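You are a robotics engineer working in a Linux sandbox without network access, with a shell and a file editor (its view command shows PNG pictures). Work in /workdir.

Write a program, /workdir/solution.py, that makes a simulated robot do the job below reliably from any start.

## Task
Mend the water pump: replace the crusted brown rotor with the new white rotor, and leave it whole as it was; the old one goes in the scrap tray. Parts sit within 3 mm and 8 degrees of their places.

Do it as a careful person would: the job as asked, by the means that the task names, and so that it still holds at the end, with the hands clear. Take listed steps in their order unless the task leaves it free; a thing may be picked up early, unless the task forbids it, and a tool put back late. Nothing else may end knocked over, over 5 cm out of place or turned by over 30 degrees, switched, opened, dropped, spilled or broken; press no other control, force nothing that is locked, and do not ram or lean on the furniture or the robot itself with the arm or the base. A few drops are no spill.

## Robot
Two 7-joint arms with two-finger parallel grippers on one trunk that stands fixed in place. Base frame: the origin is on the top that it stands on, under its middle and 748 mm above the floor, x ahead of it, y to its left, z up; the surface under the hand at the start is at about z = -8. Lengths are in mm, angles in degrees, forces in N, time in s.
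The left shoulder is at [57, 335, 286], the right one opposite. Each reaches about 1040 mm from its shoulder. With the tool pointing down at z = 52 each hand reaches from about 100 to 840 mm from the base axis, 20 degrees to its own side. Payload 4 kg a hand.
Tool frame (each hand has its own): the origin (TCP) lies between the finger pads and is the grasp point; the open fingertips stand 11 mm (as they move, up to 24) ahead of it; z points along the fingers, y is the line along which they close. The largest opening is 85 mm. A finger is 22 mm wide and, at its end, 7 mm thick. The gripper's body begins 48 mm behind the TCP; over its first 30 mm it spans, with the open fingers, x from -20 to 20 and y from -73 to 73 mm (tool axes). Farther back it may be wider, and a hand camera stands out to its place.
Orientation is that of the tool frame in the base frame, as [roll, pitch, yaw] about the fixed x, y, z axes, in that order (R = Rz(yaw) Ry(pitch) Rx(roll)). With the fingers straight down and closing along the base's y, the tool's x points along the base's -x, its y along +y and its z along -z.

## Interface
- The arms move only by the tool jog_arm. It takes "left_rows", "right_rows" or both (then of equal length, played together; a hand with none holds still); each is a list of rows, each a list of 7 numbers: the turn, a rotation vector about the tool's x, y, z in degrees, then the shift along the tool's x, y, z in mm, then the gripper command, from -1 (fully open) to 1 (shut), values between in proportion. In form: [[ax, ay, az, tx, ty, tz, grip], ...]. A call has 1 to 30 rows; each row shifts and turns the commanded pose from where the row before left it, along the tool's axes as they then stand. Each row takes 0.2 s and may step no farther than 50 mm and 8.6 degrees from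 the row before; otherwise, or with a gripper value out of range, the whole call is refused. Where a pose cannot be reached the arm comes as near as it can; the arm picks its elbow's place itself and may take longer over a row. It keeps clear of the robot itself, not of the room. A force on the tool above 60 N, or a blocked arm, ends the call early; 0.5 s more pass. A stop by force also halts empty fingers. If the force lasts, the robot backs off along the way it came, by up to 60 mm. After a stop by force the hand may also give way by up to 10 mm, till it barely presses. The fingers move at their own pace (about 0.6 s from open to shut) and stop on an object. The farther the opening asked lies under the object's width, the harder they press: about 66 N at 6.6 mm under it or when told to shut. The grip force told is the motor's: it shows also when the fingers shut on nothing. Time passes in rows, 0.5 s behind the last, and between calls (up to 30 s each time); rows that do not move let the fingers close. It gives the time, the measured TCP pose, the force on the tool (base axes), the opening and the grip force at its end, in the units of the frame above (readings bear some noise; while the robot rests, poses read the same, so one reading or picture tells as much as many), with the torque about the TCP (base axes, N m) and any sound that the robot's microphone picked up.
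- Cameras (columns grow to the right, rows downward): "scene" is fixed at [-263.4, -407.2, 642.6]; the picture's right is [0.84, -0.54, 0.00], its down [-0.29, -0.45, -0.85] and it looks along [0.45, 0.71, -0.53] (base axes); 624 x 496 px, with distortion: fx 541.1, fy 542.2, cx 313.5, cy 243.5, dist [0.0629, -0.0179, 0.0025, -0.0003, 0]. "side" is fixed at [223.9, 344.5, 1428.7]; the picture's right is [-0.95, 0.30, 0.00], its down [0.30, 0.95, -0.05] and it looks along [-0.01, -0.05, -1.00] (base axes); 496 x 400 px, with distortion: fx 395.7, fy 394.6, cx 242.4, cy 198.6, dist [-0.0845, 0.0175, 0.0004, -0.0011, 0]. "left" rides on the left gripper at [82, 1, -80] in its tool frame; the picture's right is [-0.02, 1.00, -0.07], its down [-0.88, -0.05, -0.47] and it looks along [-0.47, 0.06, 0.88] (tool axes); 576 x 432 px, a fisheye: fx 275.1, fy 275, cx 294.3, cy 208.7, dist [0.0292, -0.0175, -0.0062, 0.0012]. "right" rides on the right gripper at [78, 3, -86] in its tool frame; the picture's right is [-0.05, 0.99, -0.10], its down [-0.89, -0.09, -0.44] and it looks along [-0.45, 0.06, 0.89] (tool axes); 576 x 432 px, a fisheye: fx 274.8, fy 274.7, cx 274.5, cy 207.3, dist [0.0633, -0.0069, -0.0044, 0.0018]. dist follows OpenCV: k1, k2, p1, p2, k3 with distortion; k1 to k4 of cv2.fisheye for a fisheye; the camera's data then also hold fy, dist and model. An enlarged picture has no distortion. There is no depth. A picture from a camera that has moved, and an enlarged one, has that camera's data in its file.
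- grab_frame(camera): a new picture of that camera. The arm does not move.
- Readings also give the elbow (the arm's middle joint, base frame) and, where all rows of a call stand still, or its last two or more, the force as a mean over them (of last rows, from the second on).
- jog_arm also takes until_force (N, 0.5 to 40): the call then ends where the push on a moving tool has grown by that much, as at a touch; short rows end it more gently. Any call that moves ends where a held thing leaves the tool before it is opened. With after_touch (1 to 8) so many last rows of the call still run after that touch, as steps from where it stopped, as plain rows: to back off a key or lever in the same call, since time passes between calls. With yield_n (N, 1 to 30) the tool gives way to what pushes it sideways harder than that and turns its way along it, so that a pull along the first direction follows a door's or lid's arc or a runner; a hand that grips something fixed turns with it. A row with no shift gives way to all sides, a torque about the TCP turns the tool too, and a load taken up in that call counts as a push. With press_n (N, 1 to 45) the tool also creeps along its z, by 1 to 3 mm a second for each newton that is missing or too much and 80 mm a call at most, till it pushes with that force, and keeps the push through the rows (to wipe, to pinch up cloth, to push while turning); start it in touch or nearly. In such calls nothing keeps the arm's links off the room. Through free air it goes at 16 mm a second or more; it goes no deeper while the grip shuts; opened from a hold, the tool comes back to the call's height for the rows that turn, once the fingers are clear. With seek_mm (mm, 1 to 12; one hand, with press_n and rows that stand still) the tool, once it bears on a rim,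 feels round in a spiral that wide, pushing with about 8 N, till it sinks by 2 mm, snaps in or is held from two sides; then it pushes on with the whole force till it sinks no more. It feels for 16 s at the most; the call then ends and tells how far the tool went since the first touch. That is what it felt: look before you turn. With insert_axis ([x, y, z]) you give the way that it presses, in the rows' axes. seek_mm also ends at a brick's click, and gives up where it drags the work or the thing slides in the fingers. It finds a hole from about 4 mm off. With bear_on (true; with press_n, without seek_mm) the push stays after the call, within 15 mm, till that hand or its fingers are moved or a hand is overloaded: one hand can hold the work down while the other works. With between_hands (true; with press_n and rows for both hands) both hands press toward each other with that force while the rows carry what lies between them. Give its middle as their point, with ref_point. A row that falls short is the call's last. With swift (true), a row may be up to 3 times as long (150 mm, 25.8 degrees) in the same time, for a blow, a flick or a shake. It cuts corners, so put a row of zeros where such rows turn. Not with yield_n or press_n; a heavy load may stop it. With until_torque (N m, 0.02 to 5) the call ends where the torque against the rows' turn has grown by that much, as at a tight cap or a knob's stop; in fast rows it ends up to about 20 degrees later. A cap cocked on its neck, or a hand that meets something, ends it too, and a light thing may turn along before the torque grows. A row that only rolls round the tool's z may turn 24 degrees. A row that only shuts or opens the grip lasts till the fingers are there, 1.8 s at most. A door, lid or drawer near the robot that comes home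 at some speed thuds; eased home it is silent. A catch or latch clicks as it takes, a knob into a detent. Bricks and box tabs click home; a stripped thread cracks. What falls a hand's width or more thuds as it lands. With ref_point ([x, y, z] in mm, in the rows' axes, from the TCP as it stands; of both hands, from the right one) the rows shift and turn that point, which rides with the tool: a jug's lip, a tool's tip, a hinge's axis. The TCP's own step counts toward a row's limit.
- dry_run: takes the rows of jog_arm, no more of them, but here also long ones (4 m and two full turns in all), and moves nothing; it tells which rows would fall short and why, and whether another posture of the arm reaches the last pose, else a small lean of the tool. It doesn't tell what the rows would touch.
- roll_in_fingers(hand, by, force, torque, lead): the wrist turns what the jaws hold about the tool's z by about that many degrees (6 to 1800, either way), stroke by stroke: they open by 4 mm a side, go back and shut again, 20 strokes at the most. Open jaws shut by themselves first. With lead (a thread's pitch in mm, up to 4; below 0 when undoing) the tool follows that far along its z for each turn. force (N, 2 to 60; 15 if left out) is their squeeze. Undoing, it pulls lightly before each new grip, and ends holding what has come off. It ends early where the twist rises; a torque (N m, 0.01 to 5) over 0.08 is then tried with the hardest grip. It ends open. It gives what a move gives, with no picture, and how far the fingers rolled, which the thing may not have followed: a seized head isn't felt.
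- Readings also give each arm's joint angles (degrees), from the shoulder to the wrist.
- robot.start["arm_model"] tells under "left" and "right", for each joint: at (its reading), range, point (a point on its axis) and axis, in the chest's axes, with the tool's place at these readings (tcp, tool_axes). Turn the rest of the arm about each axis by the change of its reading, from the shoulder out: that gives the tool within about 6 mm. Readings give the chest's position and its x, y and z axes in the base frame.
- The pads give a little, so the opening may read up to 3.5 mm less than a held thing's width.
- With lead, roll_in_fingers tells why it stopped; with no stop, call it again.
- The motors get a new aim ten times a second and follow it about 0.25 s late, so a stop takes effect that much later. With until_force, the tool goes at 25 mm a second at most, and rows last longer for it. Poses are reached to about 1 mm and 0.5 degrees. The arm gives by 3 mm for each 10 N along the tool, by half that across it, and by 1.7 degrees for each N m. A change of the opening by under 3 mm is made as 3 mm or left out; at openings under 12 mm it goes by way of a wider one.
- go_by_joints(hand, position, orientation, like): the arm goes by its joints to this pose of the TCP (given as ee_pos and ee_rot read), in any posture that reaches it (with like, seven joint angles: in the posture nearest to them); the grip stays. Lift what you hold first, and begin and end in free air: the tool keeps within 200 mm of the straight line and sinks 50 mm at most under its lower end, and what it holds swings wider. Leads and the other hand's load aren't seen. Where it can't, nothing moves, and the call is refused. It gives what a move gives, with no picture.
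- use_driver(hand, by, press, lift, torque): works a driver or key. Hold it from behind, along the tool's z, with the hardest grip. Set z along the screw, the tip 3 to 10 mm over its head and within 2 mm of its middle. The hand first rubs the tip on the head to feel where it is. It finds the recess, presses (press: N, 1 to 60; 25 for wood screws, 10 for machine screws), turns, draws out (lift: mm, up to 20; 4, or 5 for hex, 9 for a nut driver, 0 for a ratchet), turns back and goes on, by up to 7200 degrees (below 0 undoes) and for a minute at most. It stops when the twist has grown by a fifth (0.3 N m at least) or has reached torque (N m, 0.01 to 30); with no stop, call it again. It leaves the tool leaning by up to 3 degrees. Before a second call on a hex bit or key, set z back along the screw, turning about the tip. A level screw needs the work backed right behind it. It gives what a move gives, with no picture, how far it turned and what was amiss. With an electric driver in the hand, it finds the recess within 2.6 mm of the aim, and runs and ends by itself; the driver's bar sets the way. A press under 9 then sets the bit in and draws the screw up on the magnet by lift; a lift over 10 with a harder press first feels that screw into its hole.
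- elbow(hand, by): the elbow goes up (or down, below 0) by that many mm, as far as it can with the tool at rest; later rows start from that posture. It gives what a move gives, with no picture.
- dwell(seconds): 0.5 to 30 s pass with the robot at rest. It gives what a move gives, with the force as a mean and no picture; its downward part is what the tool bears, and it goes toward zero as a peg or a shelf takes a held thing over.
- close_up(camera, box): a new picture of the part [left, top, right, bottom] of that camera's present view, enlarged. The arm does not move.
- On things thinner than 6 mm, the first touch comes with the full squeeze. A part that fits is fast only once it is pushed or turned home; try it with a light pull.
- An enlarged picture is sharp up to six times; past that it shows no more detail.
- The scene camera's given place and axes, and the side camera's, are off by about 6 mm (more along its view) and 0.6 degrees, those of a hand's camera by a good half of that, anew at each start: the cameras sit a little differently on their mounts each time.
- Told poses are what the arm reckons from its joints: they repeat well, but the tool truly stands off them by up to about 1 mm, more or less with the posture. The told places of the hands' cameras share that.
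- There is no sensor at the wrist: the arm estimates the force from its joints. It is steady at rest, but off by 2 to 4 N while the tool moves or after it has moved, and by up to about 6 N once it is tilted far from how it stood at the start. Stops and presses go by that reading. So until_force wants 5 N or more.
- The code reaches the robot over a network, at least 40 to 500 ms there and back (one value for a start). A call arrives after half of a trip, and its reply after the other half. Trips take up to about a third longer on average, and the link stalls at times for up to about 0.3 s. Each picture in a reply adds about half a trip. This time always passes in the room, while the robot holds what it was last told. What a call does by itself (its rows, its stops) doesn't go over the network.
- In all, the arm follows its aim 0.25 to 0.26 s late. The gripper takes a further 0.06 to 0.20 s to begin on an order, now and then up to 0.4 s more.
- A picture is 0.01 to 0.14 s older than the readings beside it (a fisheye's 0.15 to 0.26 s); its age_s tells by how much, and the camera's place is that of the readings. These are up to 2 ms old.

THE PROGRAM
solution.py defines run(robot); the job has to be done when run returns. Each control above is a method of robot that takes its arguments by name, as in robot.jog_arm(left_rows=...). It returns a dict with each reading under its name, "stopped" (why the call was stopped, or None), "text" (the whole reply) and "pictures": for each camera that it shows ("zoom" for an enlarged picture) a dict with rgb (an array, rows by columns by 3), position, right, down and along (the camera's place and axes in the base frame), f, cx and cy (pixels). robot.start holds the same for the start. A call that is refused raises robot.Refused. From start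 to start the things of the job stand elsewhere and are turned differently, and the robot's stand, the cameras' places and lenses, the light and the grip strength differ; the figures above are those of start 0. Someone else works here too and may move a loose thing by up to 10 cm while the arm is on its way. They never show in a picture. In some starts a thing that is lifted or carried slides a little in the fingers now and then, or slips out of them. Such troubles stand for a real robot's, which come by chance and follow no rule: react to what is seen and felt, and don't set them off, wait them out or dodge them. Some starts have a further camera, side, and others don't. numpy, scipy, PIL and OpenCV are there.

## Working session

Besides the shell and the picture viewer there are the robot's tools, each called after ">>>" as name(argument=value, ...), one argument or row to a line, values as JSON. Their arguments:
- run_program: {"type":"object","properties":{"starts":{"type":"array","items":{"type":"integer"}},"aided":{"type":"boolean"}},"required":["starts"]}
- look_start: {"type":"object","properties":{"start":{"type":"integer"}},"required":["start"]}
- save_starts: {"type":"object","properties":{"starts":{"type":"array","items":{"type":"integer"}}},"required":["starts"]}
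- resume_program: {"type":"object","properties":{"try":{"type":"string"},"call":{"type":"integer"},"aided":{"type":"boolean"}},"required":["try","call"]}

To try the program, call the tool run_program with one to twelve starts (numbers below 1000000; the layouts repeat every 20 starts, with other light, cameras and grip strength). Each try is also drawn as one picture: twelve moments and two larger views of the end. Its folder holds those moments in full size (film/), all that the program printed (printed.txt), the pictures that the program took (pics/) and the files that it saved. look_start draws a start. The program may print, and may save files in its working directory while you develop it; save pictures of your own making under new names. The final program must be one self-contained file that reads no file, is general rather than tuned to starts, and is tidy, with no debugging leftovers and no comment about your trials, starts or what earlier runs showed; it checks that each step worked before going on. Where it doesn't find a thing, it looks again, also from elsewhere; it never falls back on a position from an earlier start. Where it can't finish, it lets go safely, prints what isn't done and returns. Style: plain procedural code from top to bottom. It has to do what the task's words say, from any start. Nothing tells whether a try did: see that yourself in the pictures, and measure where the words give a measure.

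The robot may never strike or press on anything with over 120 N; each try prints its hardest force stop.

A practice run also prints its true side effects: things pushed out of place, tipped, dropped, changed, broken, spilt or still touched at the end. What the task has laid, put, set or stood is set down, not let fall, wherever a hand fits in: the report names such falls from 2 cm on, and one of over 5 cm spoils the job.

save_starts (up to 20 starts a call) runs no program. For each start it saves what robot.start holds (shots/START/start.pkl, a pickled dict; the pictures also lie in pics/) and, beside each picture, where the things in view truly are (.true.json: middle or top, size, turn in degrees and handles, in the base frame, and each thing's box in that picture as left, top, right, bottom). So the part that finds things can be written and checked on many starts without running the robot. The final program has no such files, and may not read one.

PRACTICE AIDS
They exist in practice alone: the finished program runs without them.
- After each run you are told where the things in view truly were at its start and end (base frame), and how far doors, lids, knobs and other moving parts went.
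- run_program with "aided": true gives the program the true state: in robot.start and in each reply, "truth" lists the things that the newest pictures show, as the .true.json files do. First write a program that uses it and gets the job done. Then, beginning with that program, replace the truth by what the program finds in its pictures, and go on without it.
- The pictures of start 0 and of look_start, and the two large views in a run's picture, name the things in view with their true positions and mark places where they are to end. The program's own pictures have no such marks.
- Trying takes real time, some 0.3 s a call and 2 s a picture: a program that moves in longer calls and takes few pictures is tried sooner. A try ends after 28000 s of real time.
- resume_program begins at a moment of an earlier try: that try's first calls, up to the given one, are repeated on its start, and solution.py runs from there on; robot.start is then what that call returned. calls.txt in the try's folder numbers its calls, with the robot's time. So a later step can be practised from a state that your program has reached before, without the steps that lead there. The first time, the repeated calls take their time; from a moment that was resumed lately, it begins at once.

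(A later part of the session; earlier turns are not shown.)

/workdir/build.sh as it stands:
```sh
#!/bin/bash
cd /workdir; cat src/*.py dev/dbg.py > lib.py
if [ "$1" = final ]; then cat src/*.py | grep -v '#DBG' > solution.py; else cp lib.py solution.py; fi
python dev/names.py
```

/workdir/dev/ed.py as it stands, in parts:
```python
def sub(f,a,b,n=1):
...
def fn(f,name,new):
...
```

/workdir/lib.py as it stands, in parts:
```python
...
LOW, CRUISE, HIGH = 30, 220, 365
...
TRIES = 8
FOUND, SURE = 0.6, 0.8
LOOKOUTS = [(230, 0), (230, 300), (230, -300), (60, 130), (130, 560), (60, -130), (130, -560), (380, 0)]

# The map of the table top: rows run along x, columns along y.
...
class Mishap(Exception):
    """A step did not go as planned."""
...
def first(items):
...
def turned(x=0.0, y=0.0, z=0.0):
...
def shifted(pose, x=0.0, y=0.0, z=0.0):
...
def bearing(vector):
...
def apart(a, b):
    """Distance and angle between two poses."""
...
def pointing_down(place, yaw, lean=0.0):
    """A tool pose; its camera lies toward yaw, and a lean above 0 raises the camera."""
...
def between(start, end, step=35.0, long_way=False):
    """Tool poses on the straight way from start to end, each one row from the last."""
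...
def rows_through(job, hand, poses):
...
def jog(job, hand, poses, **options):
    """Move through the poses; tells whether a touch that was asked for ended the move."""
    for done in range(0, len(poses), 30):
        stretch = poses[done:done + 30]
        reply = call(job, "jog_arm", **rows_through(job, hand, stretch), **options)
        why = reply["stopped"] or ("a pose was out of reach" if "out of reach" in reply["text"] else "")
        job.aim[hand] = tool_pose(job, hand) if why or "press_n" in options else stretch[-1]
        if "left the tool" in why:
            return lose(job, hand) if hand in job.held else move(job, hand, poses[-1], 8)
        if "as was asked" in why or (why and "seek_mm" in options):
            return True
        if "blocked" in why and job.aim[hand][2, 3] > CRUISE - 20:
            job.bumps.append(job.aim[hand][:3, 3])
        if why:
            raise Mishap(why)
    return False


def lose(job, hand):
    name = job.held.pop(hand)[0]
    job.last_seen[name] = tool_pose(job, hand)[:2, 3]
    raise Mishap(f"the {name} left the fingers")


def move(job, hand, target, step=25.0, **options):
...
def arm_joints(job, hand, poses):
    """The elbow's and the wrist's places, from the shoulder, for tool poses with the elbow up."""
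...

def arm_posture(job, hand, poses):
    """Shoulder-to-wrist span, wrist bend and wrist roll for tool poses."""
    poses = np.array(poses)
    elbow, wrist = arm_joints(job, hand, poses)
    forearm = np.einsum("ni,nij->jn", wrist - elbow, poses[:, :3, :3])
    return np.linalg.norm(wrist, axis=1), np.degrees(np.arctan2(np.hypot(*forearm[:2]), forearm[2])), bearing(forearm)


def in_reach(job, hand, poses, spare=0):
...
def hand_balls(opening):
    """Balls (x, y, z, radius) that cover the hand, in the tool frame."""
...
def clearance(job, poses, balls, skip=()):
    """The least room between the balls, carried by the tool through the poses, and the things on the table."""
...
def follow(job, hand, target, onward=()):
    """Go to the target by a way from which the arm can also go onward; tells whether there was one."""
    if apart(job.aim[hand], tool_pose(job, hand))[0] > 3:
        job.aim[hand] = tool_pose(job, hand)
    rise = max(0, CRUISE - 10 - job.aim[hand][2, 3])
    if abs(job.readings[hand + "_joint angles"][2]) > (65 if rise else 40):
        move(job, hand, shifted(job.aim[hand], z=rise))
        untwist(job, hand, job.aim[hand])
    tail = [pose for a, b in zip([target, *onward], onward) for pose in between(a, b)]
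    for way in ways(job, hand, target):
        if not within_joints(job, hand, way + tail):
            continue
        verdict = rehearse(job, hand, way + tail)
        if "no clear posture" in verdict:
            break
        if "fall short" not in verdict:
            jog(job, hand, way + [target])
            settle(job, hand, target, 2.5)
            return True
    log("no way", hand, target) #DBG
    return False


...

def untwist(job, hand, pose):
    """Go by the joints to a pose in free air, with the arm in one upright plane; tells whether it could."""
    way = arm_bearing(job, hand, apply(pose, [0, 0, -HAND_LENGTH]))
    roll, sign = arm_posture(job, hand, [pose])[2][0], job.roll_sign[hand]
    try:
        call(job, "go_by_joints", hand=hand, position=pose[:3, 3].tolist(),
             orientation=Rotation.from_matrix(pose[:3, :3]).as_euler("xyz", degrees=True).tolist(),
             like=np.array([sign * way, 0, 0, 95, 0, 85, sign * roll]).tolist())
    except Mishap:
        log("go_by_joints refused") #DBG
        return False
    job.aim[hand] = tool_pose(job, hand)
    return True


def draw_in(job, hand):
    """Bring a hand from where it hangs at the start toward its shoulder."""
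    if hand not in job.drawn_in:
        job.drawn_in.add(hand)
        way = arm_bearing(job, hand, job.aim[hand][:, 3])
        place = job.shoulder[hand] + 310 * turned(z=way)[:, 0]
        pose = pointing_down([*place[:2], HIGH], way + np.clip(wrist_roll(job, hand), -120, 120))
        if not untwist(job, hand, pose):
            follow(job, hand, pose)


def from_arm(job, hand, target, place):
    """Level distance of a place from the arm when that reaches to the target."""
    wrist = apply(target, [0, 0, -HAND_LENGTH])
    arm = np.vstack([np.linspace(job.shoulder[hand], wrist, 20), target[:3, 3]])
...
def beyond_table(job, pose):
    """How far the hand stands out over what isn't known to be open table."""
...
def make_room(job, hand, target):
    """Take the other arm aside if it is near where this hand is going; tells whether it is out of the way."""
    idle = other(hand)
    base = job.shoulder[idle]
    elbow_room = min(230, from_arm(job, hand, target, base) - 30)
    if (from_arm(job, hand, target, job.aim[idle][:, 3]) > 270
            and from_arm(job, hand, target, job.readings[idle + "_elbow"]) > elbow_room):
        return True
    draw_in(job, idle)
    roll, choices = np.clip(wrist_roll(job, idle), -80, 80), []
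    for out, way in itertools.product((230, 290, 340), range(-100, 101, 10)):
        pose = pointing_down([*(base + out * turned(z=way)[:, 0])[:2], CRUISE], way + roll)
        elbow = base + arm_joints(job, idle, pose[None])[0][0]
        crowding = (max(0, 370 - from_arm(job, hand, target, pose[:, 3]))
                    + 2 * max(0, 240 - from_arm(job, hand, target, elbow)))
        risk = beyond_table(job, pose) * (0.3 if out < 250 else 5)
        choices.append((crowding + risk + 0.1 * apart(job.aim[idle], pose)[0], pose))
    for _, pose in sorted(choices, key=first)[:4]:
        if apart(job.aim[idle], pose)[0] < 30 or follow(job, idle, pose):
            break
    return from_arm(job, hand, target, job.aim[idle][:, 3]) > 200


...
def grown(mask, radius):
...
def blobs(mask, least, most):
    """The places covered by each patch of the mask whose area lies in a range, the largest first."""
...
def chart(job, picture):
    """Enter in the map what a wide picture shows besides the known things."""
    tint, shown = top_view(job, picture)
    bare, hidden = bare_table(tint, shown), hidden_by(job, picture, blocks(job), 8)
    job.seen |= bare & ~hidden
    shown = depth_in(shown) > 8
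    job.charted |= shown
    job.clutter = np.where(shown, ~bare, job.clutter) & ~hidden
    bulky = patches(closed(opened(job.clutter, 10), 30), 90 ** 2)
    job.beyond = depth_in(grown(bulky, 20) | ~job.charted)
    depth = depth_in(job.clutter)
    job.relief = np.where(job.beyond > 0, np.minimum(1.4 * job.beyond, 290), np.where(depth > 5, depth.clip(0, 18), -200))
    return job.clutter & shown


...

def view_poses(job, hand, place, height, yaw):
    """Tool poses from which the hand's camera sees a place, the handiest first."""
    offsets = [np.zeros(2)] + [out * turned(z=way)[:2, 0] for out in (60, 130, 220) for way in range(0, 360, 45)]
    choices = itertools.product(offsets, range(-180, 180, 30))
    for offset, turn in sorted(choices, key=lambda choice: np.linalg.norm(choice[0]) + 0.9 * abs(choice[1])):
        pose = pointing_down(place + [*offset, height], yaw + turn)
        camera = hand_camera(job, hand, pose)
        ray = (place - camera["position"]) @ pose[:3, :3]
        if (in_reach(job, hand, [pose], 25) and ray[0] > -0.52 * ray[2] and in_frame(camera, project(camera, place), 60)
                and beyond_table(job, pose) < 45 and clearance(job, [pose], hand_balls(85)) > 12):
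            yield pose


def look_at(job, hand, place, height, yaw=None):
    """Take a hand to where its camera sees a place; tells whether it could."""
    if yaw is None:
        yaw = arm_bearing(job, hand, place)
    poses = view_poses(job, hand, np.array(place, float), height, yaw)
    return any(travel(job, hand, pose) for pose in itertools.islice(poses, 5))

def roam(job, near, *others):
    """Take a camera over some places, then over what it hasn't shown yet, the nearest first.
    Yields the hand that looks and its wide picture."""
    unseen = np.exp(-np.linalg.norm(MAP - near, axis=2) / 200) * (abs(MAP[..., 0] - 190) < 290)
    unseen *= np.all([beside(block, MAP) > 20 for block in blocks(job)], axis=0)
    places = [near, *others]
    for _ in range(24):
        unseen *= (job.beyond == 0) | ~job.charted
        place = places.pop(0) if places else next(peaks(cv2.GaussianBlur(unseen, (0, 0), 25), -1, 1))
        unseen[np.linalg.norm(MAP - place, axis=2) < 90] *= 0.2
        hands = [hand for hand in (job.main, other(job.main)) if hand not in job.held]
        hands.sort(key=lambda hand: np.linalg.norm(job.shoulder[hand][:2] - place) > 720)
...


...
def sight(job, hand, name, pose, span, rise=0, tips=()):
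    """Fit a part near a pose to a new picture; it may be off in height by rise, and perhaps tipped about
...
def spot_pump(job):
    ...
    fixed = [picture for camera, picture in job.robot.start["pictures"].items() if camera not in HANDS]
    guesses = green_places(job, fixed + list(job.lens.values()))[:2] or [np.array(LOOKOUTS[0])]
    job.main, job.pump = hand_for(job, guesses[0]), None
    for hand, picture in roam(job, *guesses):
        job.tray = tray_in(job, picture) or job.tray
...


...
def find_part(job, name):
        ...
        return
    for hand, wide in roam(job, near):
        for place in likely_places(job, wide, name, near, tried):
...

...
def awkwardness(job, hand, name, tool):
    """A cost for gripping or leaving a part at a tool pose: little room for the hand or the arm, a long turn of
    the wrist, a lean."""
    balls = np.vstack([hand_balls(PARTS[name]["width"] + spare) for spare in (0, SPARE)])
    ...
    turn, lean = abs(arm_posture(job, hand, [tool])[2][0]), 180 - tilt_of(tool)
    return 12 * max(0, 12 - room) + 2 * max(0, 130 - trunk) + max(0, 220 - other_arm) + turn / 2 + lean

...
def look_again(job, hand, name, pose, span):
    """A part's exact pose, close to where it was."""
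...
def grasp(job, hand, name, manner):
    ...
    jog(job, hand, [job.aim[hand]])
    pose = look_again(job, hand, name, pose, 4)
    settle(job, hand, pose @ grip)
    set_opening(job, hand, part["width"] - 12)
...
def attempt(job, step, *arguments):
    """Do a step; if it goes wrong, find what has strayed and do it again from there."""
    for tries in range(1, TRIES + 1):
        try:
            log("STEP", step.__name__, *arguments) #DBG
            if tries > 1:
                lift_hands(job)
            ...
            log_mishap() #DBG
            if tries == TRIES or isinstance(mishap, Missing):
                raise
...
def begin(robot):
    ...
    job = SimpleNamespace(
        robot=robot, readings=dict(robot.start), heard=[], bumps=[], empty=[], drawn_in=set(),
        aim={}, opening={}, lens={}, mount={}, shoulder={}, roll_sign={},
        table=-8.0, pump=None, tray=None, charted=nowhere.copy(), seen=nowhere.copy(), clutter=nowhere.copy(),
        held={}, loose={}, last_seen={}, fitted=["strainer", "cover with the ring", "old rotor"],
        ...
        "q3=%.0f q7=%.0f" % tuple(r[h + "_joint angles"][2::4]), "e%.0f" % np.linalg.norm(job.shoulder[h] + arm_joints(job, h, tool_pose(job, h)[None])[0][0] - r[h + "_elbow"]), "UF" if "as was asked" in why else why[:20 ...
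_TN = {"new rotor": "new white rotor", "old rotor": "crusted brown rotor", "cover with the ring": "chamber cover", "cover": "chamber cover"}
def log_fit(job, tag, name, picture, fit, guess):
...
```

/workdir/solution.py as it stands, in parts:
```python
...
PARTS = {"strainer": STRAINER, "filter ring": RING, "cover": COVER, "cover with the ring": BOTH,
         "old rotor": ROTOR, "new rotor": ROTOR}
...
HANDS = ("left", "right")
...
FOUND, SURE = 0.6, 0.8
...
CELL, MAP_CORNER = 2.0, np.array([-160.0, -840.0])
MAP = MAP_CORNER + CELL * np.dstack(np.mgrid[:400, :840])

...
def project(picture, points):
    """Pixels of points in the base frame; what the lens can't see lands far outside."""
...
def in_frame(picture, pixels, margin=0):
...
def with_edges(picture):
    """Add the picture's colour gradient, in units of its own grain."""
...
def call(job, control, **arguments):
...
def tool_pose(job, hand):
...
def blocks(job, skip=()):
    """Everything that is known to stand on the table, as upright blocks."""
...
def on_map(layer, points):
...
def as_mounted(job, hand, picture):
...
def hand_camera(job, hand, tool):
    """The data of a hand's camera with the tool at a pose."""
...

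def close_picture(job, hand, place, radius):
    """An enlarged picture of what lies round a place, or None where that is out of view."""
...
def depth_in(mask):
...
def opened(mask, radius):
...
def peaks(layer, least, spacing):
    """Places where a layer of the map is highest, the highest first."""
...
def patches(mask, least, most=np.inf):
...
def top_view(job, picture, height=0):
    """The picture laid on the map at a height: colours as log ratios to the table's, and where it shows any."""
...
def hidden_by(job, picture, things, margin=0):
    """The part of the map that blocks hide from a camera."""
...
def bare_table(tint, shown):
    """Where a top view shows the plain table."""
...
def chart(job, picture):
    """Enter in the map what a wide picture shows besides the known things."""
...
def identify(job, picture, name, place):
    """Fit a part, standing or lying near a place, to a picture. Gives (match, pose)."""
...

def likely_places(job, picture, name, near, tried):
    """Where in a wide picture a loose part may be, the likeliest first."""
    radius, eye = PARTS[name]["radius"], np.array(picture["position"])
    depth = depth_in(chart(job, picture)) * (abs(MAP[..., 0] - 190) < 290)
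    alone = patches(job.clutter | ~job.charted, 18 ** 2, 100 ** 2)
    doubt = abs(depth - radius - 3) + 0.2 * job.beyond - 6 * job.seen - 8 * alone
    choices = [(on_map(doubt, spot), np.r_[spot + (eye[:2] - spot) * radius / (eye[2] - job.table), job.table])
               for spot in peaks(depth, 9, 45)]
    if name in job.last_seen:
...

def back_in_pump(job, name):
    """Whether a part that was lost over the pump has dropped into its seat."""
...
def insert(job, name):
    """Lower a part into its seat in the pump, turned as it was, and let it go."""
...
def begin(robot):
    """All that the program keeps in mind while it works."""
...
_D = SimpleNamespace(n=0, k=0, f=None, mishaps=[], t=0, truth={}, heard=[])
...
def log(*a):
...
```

View /workdir/pics/m.png

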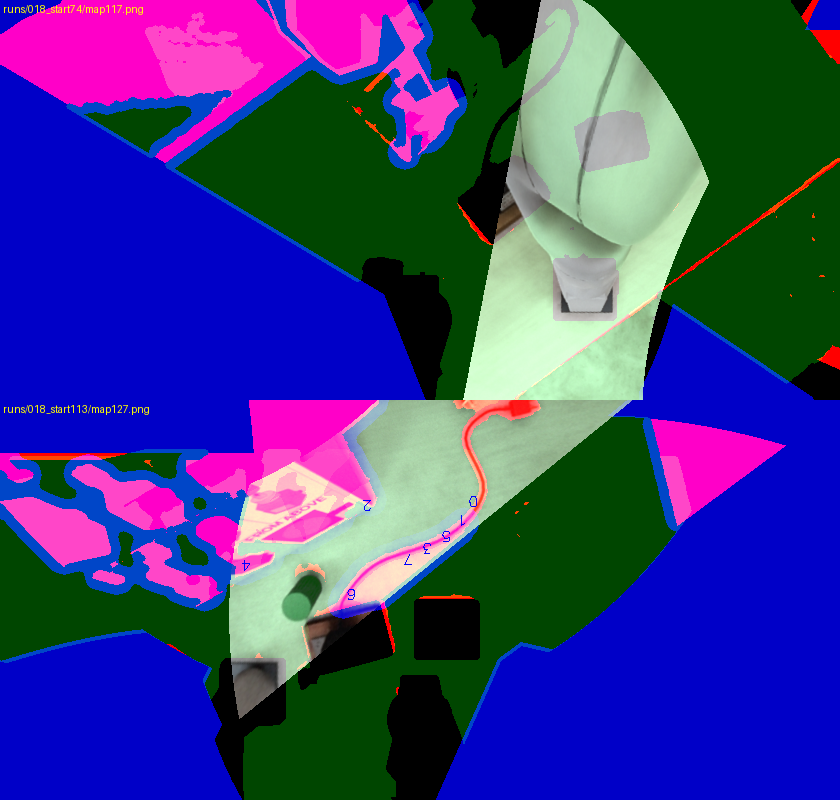

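```bash
cd /workdir && cp -r src src_018 && cat dev/ed.py && cat > /tmp/p1.py <<'E'
import sys; sys.path.insert(0,'/workdir/dev')
from ed import *
fn('f_pics', 'close_picture', '''
def zoom(job, name, camera, place, radius):
    """A camera's enlarged picture of what lies round a place."""
    pixel = project(camera, place)
    half = max(radius * camera["f"] / np.linalg.norm(place - camera["position"]), 36)
    box = np.clip([pixel - half, pixel + half], 0, camera["rgb"].shape[1::-1]).astype(int).ravel().tolist()
    return call(job, "close_up", camera=name, box=box)["pictures"]["zoom"]


def close_picture(job, hand, place, radius):
    """A hand's enlarged picture of a place, or None where that is out of view."""
    camera = hand_camera(job, hand, tool_pose(job, hand))
    if not in_frame(camera, project(camera, place), 6):
        return None
    return with_edges(as_mounted(job, hand, zoom(job, hand, camera, place, radius)))
''')
sub('h_find', 'def back_in_pump(', '''def glimpses(job, name, near):
    """Places where the fixed cameras show a loose part."""
    for camera in sorted(set(job.robot.start["pictures"]) - set(HANDS)):
        wide = call(job, "grab_frame", camera=camera)["pictures"][camera]
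        things = ~bare_table(*top_view(job, wide)) & ~hidden_by(job, wide, blocks(job), 10)
        depth = depth_in(patches(opened(things, 7), 18 ** 2, 110 ** 2))
        spots = sorted(peaks(depth, 9, 45), key=lambda spot: np.linalg.norm(spot - near))
        for place in (footing(job, wide, name, spot) for spot in spots[:8]):
            if in_frame(wide, project(wide, place), 6):
                score, pose = identify(job, with_edges(zoom(job, camera, wide, place + [0, 0, 20], 55)), name, place)
                if score > FOUND - 0.1:
                    yield pose[:2, 3]


def back_in_pump(''')
sub('h_find', 'def likely_places(', '''def footing(job, picture, name, spot):
    """The place on the table under a part that covers a spot of the map."""
    eye = np.array(picture["position"])
    return np.r_[spot + (eye[:2] - spot) * PARTS[name]["radius"] / (eye[2] - job.table), job.table]


def likely_places(''')
sub('h_find', '''    radius, eye = PARTS[name]["radius"], np.array(picture["position"])
    depth = depth_in(chart(job, picture)) * (abs(MAP[..., 0] - 190) < 290)''', '''    depth = depth_in(chart(job, picture))''')
sub('h_find', 'abs(depth - radius - 3)', 'abs(depth - PARTS[name]["radius"] - 3)')
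sub('h_find', '''    choices = [(on_map(doubt, spot), np.r_[spot + (eye[:2] - spot) * radius / (eye[2] - job.table), job.table])
               for spot in peaks(depth, 9, 45)]''', '''    choices = [(on_map(doubt, spot), footing(job, picture, name, spot)) for spot in peaks(depth, 9, 45)]''')
sub('a_head', 'np.mgrid[:400, :840]', 'np.mgrid[:460, :840]')
E
python /tmp/p1.py && ./build.sh && cat >> solution.py <<'E'

def run(robot):
    job = begin(robot)
    import time
    t = time.time()
    log("x")
    for p in glimpses(job, "new rotor", np.array([200., 0])):
        print("glimpse", p, _D.n)
    print(_D.n, time.time() - t)
E
```

```text
def sub(f,a,b,n=1):
    f='/workdir/src/'+f; s=open(f).read(); assert a in s,(f,a); open(f,'w').write(s.replace(a,b,n))
def fn(f,name,new):
    "replace a whole top-level function"
    import re
    f='/workdir/src/'+f; s=open(f).read(); a=s.index('def '+name+'(');  m=re.search(r'\n\n\n|\Z',s[a:]); b=a+m.start()
    open(f,'w').write(s[:a]+new.strip('\n')+s[b:] if new else s[:a]+s[b+3:])Traceback (most recent call last):
  File "/tmp/p1.py", line 3, in <module>
    fn('f_pics', 'close_picture', '''
    ~~^^^^^^^^^^^^^^^^^^^^^^^^^^^^^^^
    def zoom(job, name, camera, place, radius):
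    ^^^^^^^^^^^^^^^^^^^^^^^^^^^^^^^^^^^^^^^^^^^
    ...<12 lines>...
        return with_edges(as_mounted(job, hand, zoom(job, hand, camera, place, radius)))
        ^^^^^^^^^^^^^^^^^^^^^^^^^^^^^^^^^^^^^^^^^^^^^^^^^^^^^^^^^^^^^^^^^^^^^^^^^^^^^^^^
    ''')
    ^^^^
  File "/workdir/dev/ed.py", line 6, in fn
    f='/workdir/src/'+f; s=open(f).read(); a=s.index('def '+name+'(');  m=re.search(r'\n\n\n|\Z',s[a:]); b=a+m.start()
                           ~~~~^^^
FileNotFoundError: [Errno 2] No such file or directory: '/workdir/src/f_pics'
```

```bash
cd /workdir && sed -i "s#f='/workdir/src/'+f;#f='/workdir/src/'+f.removesuffix('.py')+'.py';#" dev/ed.py && python /tmp/p1.py && ./build.sh && cat >> solution.py <<'E'

def run(robot):
    job = begin(robot)
    import time
    t = time.time()
    log("x")
    for p in glimpses(job, "new rotor", np.array([200., 0])):
        print("glimpse", p, _D.n)
    print(_D.n, time.time() - t)
E
cat > dev/t11.py <<'E'
import sys; sys.path.insert(0,'/workdir')
from lib import *
import pickle, json, glob
from PIL import Image
for s in range(40):
    st = pickle.load(open(f'/workdir/shots/{s}/start.pkl','rb'))
    tr=None
    for f in glob.glob(f'/workdir/shots/{s}/pics/*.true.json'):
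        d=json.load(open(f)); d = d if isinstance(d,list) else d.get('things',d)
        for t in d:
            if isinstance(t,dict) and t['name']=='new white rotor': tr=t['centre']
    job=SimpleNamespace(table=-8.0, shoulder={'left':np.array([57,335,286]),'right':np.array([57,-335,286])},pump=None,tray=None,loose={})
    out=[]
    for cam in ('scene','side'):
        if cam not in st['pictures']: continue
        wide=st['pictures'][cam]
        things = ~bare_table(*top_view(job, wide)) & ~hidden_by(job, wide, blocks(job), 10)
        depth = depth_in(patches(opened(things, 7), 18 ** 2, 110 ** 2))
        spots = sorted(peaks(depth, 9, 45), key=lambda spot: np.linalg.norm(spot - [200,0]))
        pl=[footing(job,wide,'new rotor',x) for x in spots]
        if tr and pl:
            d=[np.linalg.norm(p[:2]-tr[:2]) for p in pl]; out.append((cam,len(pl),int(np.argmin(d)),round(min(d))))
        else: out.append((cam,len(pl)))
    print(s,tr,out)
E
python dev/t11.py
```

```text
Traceback (most recent call last):
  File "/tmp/p1.py", line 46, in <module>
    sub('a_head', 'np.mgrid[:400, :840]', 'np.mgrid[:460, :840]')
    ~~~^^^^^^^^^^^^^^^^^^^^^^^^^^^^^^^^^^^^^^^^^^^^^^^^^^^^^^^^^^
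  File "/workdir/dev/ed.py", line 2, in sub
    f='/workdir/src/'+f.removesuffix('.py')+'.py'; s=open(f).read(); assert a in s,(f,a); open(f,'w').write(s.replace(a,b,n))
                                                                            ^^^^^^
AssertionError: ('/workdir/src/a_head.py', 'np.mgrid[:400, :840]')
Traceback (most recent call last):
  File "/workdir/dev/t11.py", line 20, in <module>
    pl=[footing(job,wide,'new rotor',x) for x in spots]
        ^^^^^^^
NameError: name 'footing' is not defined
```

```bash
cd /workdir && sed -i 's/np.mgrid\[:400, :840\]/np.mgrid[:460, :840]/' src/b_parts.py && ./build.sh && python dev/t11.py
```

```text
unused {'glimpses'}
0 [86.0, 566.0, 16.0] [('scene', 25, 4, 27), ('side', 10, 8, 9)]
1 [165.0, 297.0, 21.0] [('scene', 10, 0, 370), ('side', 14, 1, 12)]
2 [188.0, 296.0, 22.0] [('scene', 12, 3, 35), ('side', 9, 8, 186)]
3 [247.0, 204.0, 17.0] [('scene', 7, 2, 202), ('side', 21, 4, 156)]
4 [260.0, 73.0, 15.0] [('scene', 9, 6, 232), ('side', 6, 0, 2)]
5 [153.0, 148.0, 21.0] [('scene', 4, 0, 233), ('side', 11, 0, 260)]
6 None [('scene', 11), ('side', 16)]
7 [190.0, 245.0, 19.0] [('scene', 3, 1, 266), ('side', 13, 0, 6)]
8 [148.0, 251.0, 22.0] [('scene', 13, 0, 347), ('side', 7, 0, 418)]
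9 [261.0, 63.0, 16.0] [('scene', 13, 0, 14), ('side', 9, 0, 6)]
10 [150.0, 269.0, 20.0] [('scene', 15, 1, 17), ('side', 22, 0, 10)]
11 [235.0, -76.0, 22.0] [('scene', 9, 0, 39), ('side', 7, 0, 7)]
12 [113.0, 168.0, 16.0] [('scene', 10, 0, 118), ('side', 12, 1, 314)]
13 [85.0, 223.0, 21.0] [('scene', 21, 7, 262), ('side', 13, 5, 6)]
14 [16.0, 144.0, 18.0] [('scene', 9, 2, 13), ('side', 10, 4, 5)]
15 [140.0, 222.0, 19.0] [('scene', 11, 2, 13), ('side', 5, 0, 15)]
16 [296.0, 255.0, 21.0] [('scene', 9, 1, 36), ('side', 14, 2, 18)]
17 None [('scene', 5), ('side', 11)]
18 None [('scene', 13), ('side', 12)]
19 None [('scene', 5), ('side', 26)]
20 [86.0, 566.0, 16.0] [('scene', 13, 4, 12), ('side', 18, 14, 8)]
21 [165.0, 297.0, 21.0] [('scene', 7, 0, 32), ('side', 11, 2, 7)]
22 [188.0, 296.0, 22.0] [('scene', 4, 0, 376), ('side', 14, 2, 7)]
23 [247.0, 204.0, 17.0] [('scene', 12, 5, 228), ('side', 27, 0, 163)]
24 [260.0, 73.0, 15.0] [('scene', 13, 0, 148), ('side', 30, 0, 11)]
25 [153.0, 148.0, 21.0] [('scene', 9, 6, 475), ('side', 16, 1, 150)]
26 [242.0, 257.0, 16.0] [('scene', 16, 4, 23), ('side', 19, 0, 4)]
27 [190.0, 245.0, 19.0] [('scene', 21, 0, 14), ('side', 13, 3, 6)]
28 [148.0, 251.0, 22.0] [('scene', 14, 3, 305), ('side', 9, 0, 258)]
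29 [261.0, 63.0, 16.0] [('scene', 15, 0, 18), ('side', 17, 0, 12)]
30 [150.0, 269.0, 20.0] [('scene', 9, 2, 238), ('side', 17, 3, 9)]
31 [235.0, -76.0, 22.0] [('scene', 5, 0, 143), ('side', 21, 1, 15)]
32 [113.0, 168.0, 16.0] [('scene', 8, 1, 369), ('side', 30, 2, 305)]
33 [85.0, 223.0, 21.0] [('scene', 3, 2, 279), ('side', 6, 4, 241)]
34 [16.0, 144.0, 18.0] [('scene', 6, 0, 11), ('side', 17, 2, 2)]
35 [140.0, 222.0, 19.0] [('scene', 11, 0, 5), ('side', 15, 0, 7)]
36 [296.0, 255.0, 21.0] [('scene', 24, 3, 38), ('side', 19, 0, 3)]
37 None [('scene', 3), ('side', 24)]
38 None [('scene', 5), ('side', 22)]
39 None [('scene', 8), ('side', 15)]
```

```bash
cd /workdir && cat > /tmp/p2.py <<'E'
import sys; sys.path.insert(0,'/workdir/dev')
from ed import *
# motion
fn('e_motion', 'untwist', '''
def untwist(job, hand, pose):
    """Go by the joints to a pose in free air, with the arm in one upright plane; tells whether it could."""
    (elbow,), (wrist,) = arm_joints(job, hand, pose[None])
    _, (bend,), (roll,) = arm_posture(job, hand, [pose])
    way, sign = bearing(wrist), job.roll_sign[hand]
    upper, fore = (bearing((link @ turned(z=way))[::-2]) for link in (elbow, wrist - elbow))
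    try:
        call(job, "go_by_joints", hand=hand, position=pose[:3, 3].tolist(),
             orientation=Rotation.from_matrix(pose[:3, :3]).as_euler("xyz", degrees=True).tolist(),
             like=np.array([sign * way, upper, 0, fore - upper, 0, bend, sign * roll]).tolist())
    except Mishap:
        log("go_by_joints refused") #DBG
        return False
    job.aim[hand] = tool_pose(job, hand)
    return True


def tuck_elbow(job, hand):
    """Bring back an elbow that has wandered aside."""
    pose = job.aim[hand]
    twist = abs(job.readings[hand + "_joint angles"][2])
    aside = np.linalg.norm(elbow_at(job, hand, pose) - job.readings[hand + "_elbow"])
    if twist > 50:
        move(job, hand, shifted(pose, z=max(0, CRUISE - 60 - pose[2, 3])))
        untwist(job, hand, job.aim[hand])
    elif max(twist - 15, aside) > 15 and hand not in job.held and clearance(job, [pose], hand_balls(85)) > 25:
        untwist(job, hand, pose)
''')
sub('e_motion', '''    rise = max(0, CRUISE - 10 - job.aim[hand][2, 3])
    if abs(job.readings[hand + "_joint angles"][2]) > (65 if rise else 40):
        move(job, hand, shifted(job.aim[hand], z=rise))
        untwist(job, hand, job.aim[hand])
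''', '''    tuck_elbow(job, hand)
''')
sub('e_motion', 'def arm_posture(', '''def elbow_at(job, hand, pose):
    return job.shoulder[hand] + arm_joints(job, hand, pose[None])[0][0]


def arm_posture(''')
sub('e_motion', '''        elbow = base + arm_joints(job, idle, pose[None])[0][0]
''', '')
sub('e_motion', 'from_arm(job, hand, target, elbow)))', 'from_arm(job, hand, target, elbow_at(job, idle, pose))))')
sub('e_motion', '''        risk = beyond_table(job, pose) * (0.3 if out < 250 else 5)
        choices.append((crowding + risk + 0.1 * apart(job.aim[idle], pose)[0], pose))
''', '''        if out < 250 or beyond_table(job, pose) < 10:
            choices.append((crowding + 0.3 * beyond_table(job, pose) + 0.1 * apart(job.aim[idle], pose)[0], pose))
''')
sub('e_motion', '''        stretch = poses[done:done + 30]
''', '''        start, stretch = job.aim[hand], poses[done:done + 30]
''')
sub('e_motion', '''        if "blocked" in why and job.aim[hand][2, 3] > CRUISE - 20:
            job.bumps.append(job.aim[hand][:3, 3])
''', '''        if "blocked" in why or "passed its limit" in why:
            back_off(job, hand, [start] + stretch)
''')
sub('e_motion', 'def lose(', '''def back_off(job, hand, way):
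    """Go back a little along a way on which the arm has met something, and remember the place if it is high."""
    here = job.aim[hand]
    if here[2, 3] > CRUISE - 20:
        job.bumps.append(here[:3, 3])
    reached = np.argmin([sum(apart(here, pose)) for pose in way])
    call(job, "jog_arm", **rows_through(job, hand, between(here, way[max(0, reached - 2)])))
    job.aim[hand] = tool_pose(job, hand)


def lose(''')
# map
sub('g_map', '''    job.beyond = depth_in(grown(bulky, 20) | ~job.charted)
''', '''    table = job.charted & ~grown(bulky, 20)
    job.beyond = depth_in(~next(iter(blobs(table, 0, np.inf)), table))
''')
# search
sub('h_find', 'def roam(job, near, *others):', 'def roam(job, near, others=()):')
sub('h_find', '''    unseen = np.exp(-np.linalg.norm(MAP - near, axis=2) / 200) * (abs(MAP[..., 0] - 190) < 290)
''', '''    unseen = np.exp(-np.linalg.norm(MAP - near, axis=2) / 200) * within_arms(job)
''')
sub('h_find', '    places = [near, *others]\n', '    places = itertools.chain([near], others)\n')
sub('h_find', 'places.pop(0) if places else next(peaks(cv2.GaussianBlur(unseen, (0, 0), 25), -1, 1))', 'next(places, next(peaks(cv2.GaussianBlur(unseen, (0, 0), 25), -1, 1)))')
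sub('h_find', 'def roam(', '''def within_arms(job):
    """The part of the map that the hands can work on."""
    reach = np.min([np.linalg.norm(MAP - shoulder[:2], axis=2) for shoulder in job.shoulder.values()], axis=0)
    return (reach < 700) & (MAP[..., 0] > -100)


def roam(''')
sub('h_find', '    depth = depth_in(chart(job, picture))\n', '    depth = depth_in(chart(job, picture)) * within_arms(job)\n')
sub('h_find', '18 ** 2, 110 ** 2))\n', '18 ** 2, 110 ** 2)) * within_arms(job) * ((job.beyond < 30) | ~job.charted)\n')
sub('h_find', 'roam(job, *guesses)', 'roam(job, guesses[0], guesses[1:])')
sub('h_find', 'or [np.array(LOOKOUTS[0])]', 'or [np.array([230.0, 0.0])]')
sub('b_parts', 'LOOKOUTS = [(230, 0), (230, 300), (230, -300), (60, 130), (130, 560), (60, -130), (130, -560), (380, 0)]\n', '')
sub('h_find', 'for hand, wide in roam(job, near):', 'for hand, wide in roam(job, near, glimpses(job, name, near)):')
fn('h_find', 'view_poses', '''
def view_poses(job, hand, place, height, yaw):
    """Tool poses from which the hand's camera sees a place, the handiest first."""
    def cost(choice):
        offset, turn = choice
        out = np.linalg.norm(place[:2] + offset - job.shoulder[hand][:2])
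        return np.linalg.norm(offset) + 0.9 * abs(turn) + 2.5 * max(0, 270 - out)

    offsets = [np.zeros(2)] + [out * turned(z=way)[:2, 0] for out in (60, 130, 220) for way in range(0, 360, 45)]
    for offset, turn in sorted(itertools.product(offsets, range(-180, 180, 30)), key=cost):
        pose = pointing_down(place + [*offset, height], yaw + turn)
        camera = hand_camera(job, hand, pose)
        ray = (place - camera["position"]) @ pose[:3, :3]
        if (ray[0] > -0.52 * ray[2] and in_frame(camera, project(camera, place), 60) and in_reach(job, hand, [pose], 25)
                and beyond_table(job, pose) < 45 and clearance(job, [pose], hand_balls(85)) > 12
                and from_arm(job, hand, pose, np.zeros(2)) > 70):
            yield pose
''')
# grasp
sub('i_task', '''    pose = look_again(job, hand, name, pose, 4)
    settle''', '''    score, seen = sight(job, hand, name, pose, 4)
    pose = seen if score > FOUND else pose
    settle''')
sub('i_task', '''    return 12 * max(0, 12 - room) + 2 * max(0, 130 - trunk) + max(0, 220 - other_arm) + turn / 2 + lean''',
 '''    crowding = 12 * max(0, 12 - room) + 2 * max(0, 130 - trunk) + max(0, 220 - other_arm) + beyond_table(job, tool) / 2
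    return crowding + turn / 2 + lean + job.chance.uniform(0, 25) * max(0, job.setbacks - 1)''')
sub('i_task', '''    the wrist, a lean."""''', '''    the wrist, a lean. After setbacks, chance adds to it, so that other poses get their turn."""''')
sub('i_task', '''    for tries in range(1, TRIES + 1):''', '''    for job.setbacks in range(TRIES):''')
sub('i_task', 'if tries > 1:', 'if job.setbacks:')
sub('i_task', 'if tries == TRIES or', 'if job.setbacks == TRIES - 1 or')
sub('y_begin', 'drawn_in=set(),\n', 'drawn_in=set(),\n        setbacks=0, chance=np.random.default_rng(0),\n')
E
python /tmp/p2.py && ./build.sh
```

```text
unused set()
```

```bash
cd /workdir && cat > /tmp/p3.py <<'E'
import sys; sys.path.insert(0,'/workdir/dev')
from ed import *
sub('i_task', '''    score, seen = sight(job, hand, name, pose, 4)
    pose = seen if score > FOUND else pose
''', '''    score, seen = sight(job, hand, name, pose, 4, tips=(0, 5, -5) * (name in job.loose))
    if score > FOUND:
        pose = seen
    elif not job.setbacks:
        raise Mishap(f"the {name} doesn't show between the fingers")
''')
sub('i_task', '''    for job.setbacks in range(TRIES):
''', '''    for setbacks in range(TRIES):
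        job.setbacks = setbacks
''')
sub('i_task', 'if job.setbacks:\n', 'if setbacks:\n')
sub('i_task', 'if job.setbacks == TRIES - 1', 'if setbacks == TRIES - 1')
E
python /tmp/p3.py && ./build.sh && cat > dev/sum.py <<'E'
import sys,re,glob
for d in sorted(glob.glob('/workdir/runs/%s_*'%sys.argv[1])):
    try: L=open(d+'/log.txt').read()
    except: continue
    e=[int(x) for x in re.findall(r' e(\d+) ',L)]; q=[abs(int(x)) for x in re.findall(r'q3=(-?\d+)',L)]
    print(d.split('/')[-1],'go',L.count('. go_'),'noway',L.count('no way'),'emax',sorted(e)[-1],'e>40:',sum(x>40 for x in e),'q3max',max(q),'maps',L.count('spots'),
      'high',re.findall(r'high \[\S+ \S+ (\S+)\]',L),'pressed',re.findall(r'pressed \[\S+ \S+ (\S+)\]',L), 'sought' if 'sought' in L else '', 'REFUSED' if 'refused' in L else '')
E
```

```text
unused set()
```

>>> run_program(
  starts=[74,113,108,134,154,100,128,131],
  aided=true,
)

```text
start 74: the program ran to its end; ended at 761 s after 390 calls; force stops 0; side effects: none; picture: runs/022_start74/film.png
truly, at the start (base frame, mm): new white rotor middle [16.0, 144.0, 18.0], turned 104.0 degrees; filter ring middle [241.0, -169.0, 102.0], turned -54.0 degrees; chamber cover middle [241.0, -169.0, 90.0], turned -54.0 degrees; strainer middle [241.0, -169.0, 92.0], turned -54.0 degrees; pump scrap top [353.0, -383.0, -2.0], turned -77.0 degrees; pump leaflet middle [531.0, -63.0, 127.0], turned -46.0 degrees; scrap tray middle [353.0, -383.0, 8.0], turned -77.0 degrees
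truly, at the end (base frame, mm): 
The pump is mended and the old rotor is in the scrap tray.
calls 385 t 760.3 heard 67:pop 85:pop 149:thud 353:snap 377:snap | mishaps 149:the old rotor left the fingers 182:stopped in row 10 (left hand): the arm was blocked 211:the fingers missed the old rotor 221:the old rotor isn't where it was

start 113: the program ran to its end; ended at 357 s after 217 calls; force stops 0; side effects: none; picture: runs/022_start113/film.png
truly, at the start (base frame, mm): new white rotor middle [85.0, 223.0, 21.0], turned 78.0 degrees; filter ring middle [165.0, 140.0, 106.0], turned -76.0 degrees; chamber cover middle [165.0, 140.0, 94.0], turned -76.0 degrees; strainer middle [165.0, 140.0, 96.0], turned -76.0 degrees; pump scrap top [182.0, -52.0, 1.0], turned -90.0 degrees; pump leaflet middle [410.0, 312.0, 124.0], turned -61.0 degrees; scrap tray middle [182.0, -52.0, 11.0], turned -90.0 degrees; rotor rest middle [114.0, 490.0, 5.0], turned -127.0 degrees
truly, at the end (base frame, mm): new white rotor middle [165.0, 141.0, 71.0], turned -135.0 degrees; filter ring middle [164.0, 140.0, 106.0], turned -81.0 degrees; chamber cover middle [165.0, 140.0, 94.0], turned -82.0 degrees; strainer middle [165.0, 140.0, 96.0], turned -77.0 degrees; crusted brown rotor middle [182.0, -49.0, 25.0], turned -120.0 degrees; pump scrap top [182.0, -52.0, 1.0], turned -90.0 degrees; rotor rest middle [114.0, 490.0, 5.0], turned -127.0 degrees; scrap tray middle [182.0, -52.0, 11.0], turned -90.0 degrees; pump leaflet middle [410.0, 312.0, 124.0], turned -61.0 degrees
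The pump is mended and the old rotor is in the scrap tray.
calls 217 t 356.9 heard 58:pop 77:pop 186:snap 212:snap | mishaps

start 108: the program ran to its end; ended at 400 s after 229 calls; force stops 0; side effects: none; picture: runs/022_start108/film.png
truly, at the start (base frame, mm): new white rotor middle [148.0, 251.0, 22.0], turned 31.0 degrees; filter ring middle [212.0, 263.0, 106.0], turned -82.0 degrees; chamber cover middle [212.0, 263.0, 94.0], turned -82.0 degrees; strainer middle [212.0, 263.0, 96.0], turned -82.0 degrees; pump scrap top [136.0, -65.0, 1.0], turned -122.0 degrees; pump leaflet middle [448.0, 355.0, 140.0], turned -74.0 degrees; scrap tray middle [136.0, -65.0, 11.0], turned -122.0 degrees; rotor rest middle [112.0, 583.0, 6.0], turned -42.0 degrees
truly, at the end (base frame, mm): new white rotor middle [212.0, 263.0, 72.0], turned 99.0 degrees; filter ring middle [211.0, 263.0, 106.0], turned -83.0 degrees; chamber cover middle [212.0, 263.0, 94.0], turned -85.0 degrees; strainer middle [212.0, 263.0, 96.0], turned -81.0 degrees; crusted brown rotor middle [133.0, -63.0, 25.0], turned -80.0 degrees; pump scrap top [136.0, -65.0, 1.0], turned -122.0 degrees; rotor rest middle [112.0, 583.0, 6.0], turned -42.0 degrees; scrap tray middle [136.0, -65.0, 11.0], turned -122.0 degrees
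The pump is mended and the old rotor is in the scrap tray.
calls 229 t 399.6 heard 58:pop 81:pop 197:snap 224:snap | mishaps 124:the new rotor doesn't show between the fingers

start 134: the program ran to its end; ended at 474 s after 315 calls; force stops 0; side effects: none; picture: runs/022_start134/film.png
truly, at the start (base frame, mm): new white rotor middle [16.0, 144.0, 18.0], turned 104.0 degrees; strainer middle [241.0, -169.0, 92.0], turned -54.0 degrees; pump scrap top [353.0, -383.0, -2.0], turned -77.0 degrees; pump leaflet middle [531.0, -63.0, 127.0], turned -46.0 degrees; scrap tray middle [353.0, -383.0, 8.0], turned -77.0 degrees
truly, at the end (base frame, mm): 
The pump is mended and the old rotor is in the scrap tray.
calls 315 t 473.6 heard 104:pop 123:pop 284:snap 308:snap | mishaps 226:stopped in row 9 (left hand): the arm was blocked

start 154: the program ran to its end; ended at 654 s after 385 calls; force stops 0; side effects: none; picture: runs/022_start154/film.png
truly, at the start (base frame, mm): new white rotor middle [16.0, 144.0, 18.0], turned 104.0 degrees; filter ring middle [241.0, -169.0, 102.0], turned -54.0 degrees; chamber cover middle [241.0, -169.0, 90.0], turned -54.0 degrees; strainer middle [241.0, -169.0, 92.0], turned -54.0 degrees; pump scrap top [353.0, -383.0, -2.0], turned -77.0 degrees; pump leaflet middle [531.0, -63.0, 127.0], turned -46.0 degrees; scrap tray middle [353.0, -383.0, 8.0], turned -77.0 degrees
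truly, at the end (base frame, mm): 
The pump is mended and the old rotor is in the scrap tray.
calls 385 t 653.7 heard 178:pop 197:pop 352:snap 378:snap | mishaps 137:stopped in row 3 (left hand): the arm was blocked  140:stopped in row 11 (left hand): the arm was blocked 297:stopped in row 8 (left hand): the arm was blocked  300:stopped in row 11 (left hand): the arm was blocked

start 100: the program ran to its end; ended at 399 s after 263 calls; force stops 0; side effects: none; picture: runs/022_start100/film.png
truly, at the start (base frame, mm): new white rotor middle [86.0, 566.0, 16.0], turned 37.0 degrees; filter ring middle [244.0, 227.0, 100.0], turned -83.0 degrees; chamber cover middle [244.0, 227.0, 88.0], turned -83.0 degrees; strainer middle [244.0, 227.0, 90.0], turned -83.0 degrees; pump scrap top [319.0, -64.0, -4.0], turned -98.0 degrees; pump leaflet middle [556.0, 346.0, 130.0], turned -78.0 degrees; scrap tray middle [319.0, -64.0, 5.0], turned -98.0 degrees; rotor rest middle [243.0, 513.0, 0.0], turned -77.0 degrees
truly, at the end (base frame, mm): new white rotor middle [244.0, 228.0, 66.0], turned -81.0 degrees; filter ring middle [244.0, 228.0, 100.0], turned -83.0 degrees; chamber cover middle [244.0, 227.0, 88.0], turned -83.0 degrees; strainer middle [244.0, 227.0, 90.0], turned -85.0 degrees; crusted brown rotor middle [320.0, -64.0, 20.0], turned -140.0 degrees; pump scrap top [319.0, -64.0, -4.0], turned -98.0 degrees; rotor rest middle [243.0, 513.0, 0.0], turned -77.0 degrees; scrap tray middle [319.0, -64.0, 5.0], turned -98.0 degrees
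The pump is mended and the old rotor is in the scrap tray.
calls 263 t 399.3 heard 77:pop 101:pop 230:snap 258:snap | mishaps

start 128: the program ran to its end; ended at 397 s after 228 calls; force stops 0; side effects: none; picture: runs/022_start128/film.png
truly, at the start (base frame, mm): new white rotor middle [148.0, 251.0, 22.0], turned 31.0 degrees; strainer middle [212.0, 263.0, 96.0], turned -82.0 degrees; pump scrap top [136.0, -65.0, 1.0], turned -122.0 degrees; pump leaflet middle [448.0, 355.0, 140.0], turned -74.0 degrees; rotor rest middle [112.0, 583.0, 6.0], turned -42.0 degrees
truly, at the end (base frame, mm): new white rotor middle [213.0, 263.0, 72.0], turned 39.0 degrees; filter ring middle [213.0, 263.0, 106.0], turned -82.0 degrees; chamber cover middle [212.0, 263.0, 94.0], turned -82.0 degrees; strainer middle [212.0, 263.0, 96.0], turned -81.0 degrees; crusted brown rotor middle [137.0, -63.0, 25.0], turned -80.0 degrees; pump scrap top [136.0, -65.0, 1.0], turned -122.0 degrees; scrap tray middle [136.0, -65.0, 11.0], turned -122.0 degrees; pump leaflet middle [448.0, 355.0, 140.0], turned -74.0 degrees; rotor rest middle [112.0, 583.0, 6.0], turned -42.0 degrees
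The pump is mended and the old rotor is in the scrap tray.
calls 228 t 396.1 heard 55:pop 76:pop 194:snap 222:snap | mishaps 122:the new rotor doesn't show between the fingers

start 131: the program ran to its end; ended at 723 s after 406 calls; force stops 0; side effects: none; picture: runs/022_start131/film.png
truly, at the start (base frame, mm): new white rotor middle [235.0, -76.0, 22.0], turned 156.0 degrees; filter ring middle [250.0, -278.0, 106.0], turned -81.0 degrees; chamber cover middle [250.0, -278.0, 94.0], turned -81.0 degrees; strainer middle [250.0, -278.0, 96.0], turned -81.0 degrees; pump scrap top [279.0, -564.0, 2.0], turned -108.0 degrees; pump leaflet middle [465.0, -182.0, 140.0], turned -65.0 degrees; scrap tray middle [279.0, -564.0, 12.0], turned -108.0 degrees
truly, at the end (base frame, mm): new white rotor middle [251.0, -279.0, 72.0], turned 162.0 degrees; filter ring middle [251.0, -279.0, 106.0], turned -81.0 degrees; chamber cover middle [250.0, -278.0, 94.0], turned -81.0 degrees; strainer middle [250.0, -278.0, 96.0], turned -98.0 degrees; crusted brown rotor middle [282.0, -565.0, 26.0], turned 140.0 degrees; pump scrap top [279.0, -564.0, 2.0], turned -108.0 degrees; scrap tray middle [279.0, -564.0, 12.0], turned -108.0 degrees; rotor rest middle [226.0, 55.0, 6.0], turned -137.0 degrees
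The pump is mended and the old rotor is in the scrap tray.
calls 405 t 723.0 heard 71:pop 73:thud 90:pop 221:snap 287:thud 317:thud 398:snap | mishaps 73:the strainer left the fingers 227:the strainer isn't where it was 287:the strainer left the fingers 315:the strainer found no footing 317:the strainer left the fingers
```

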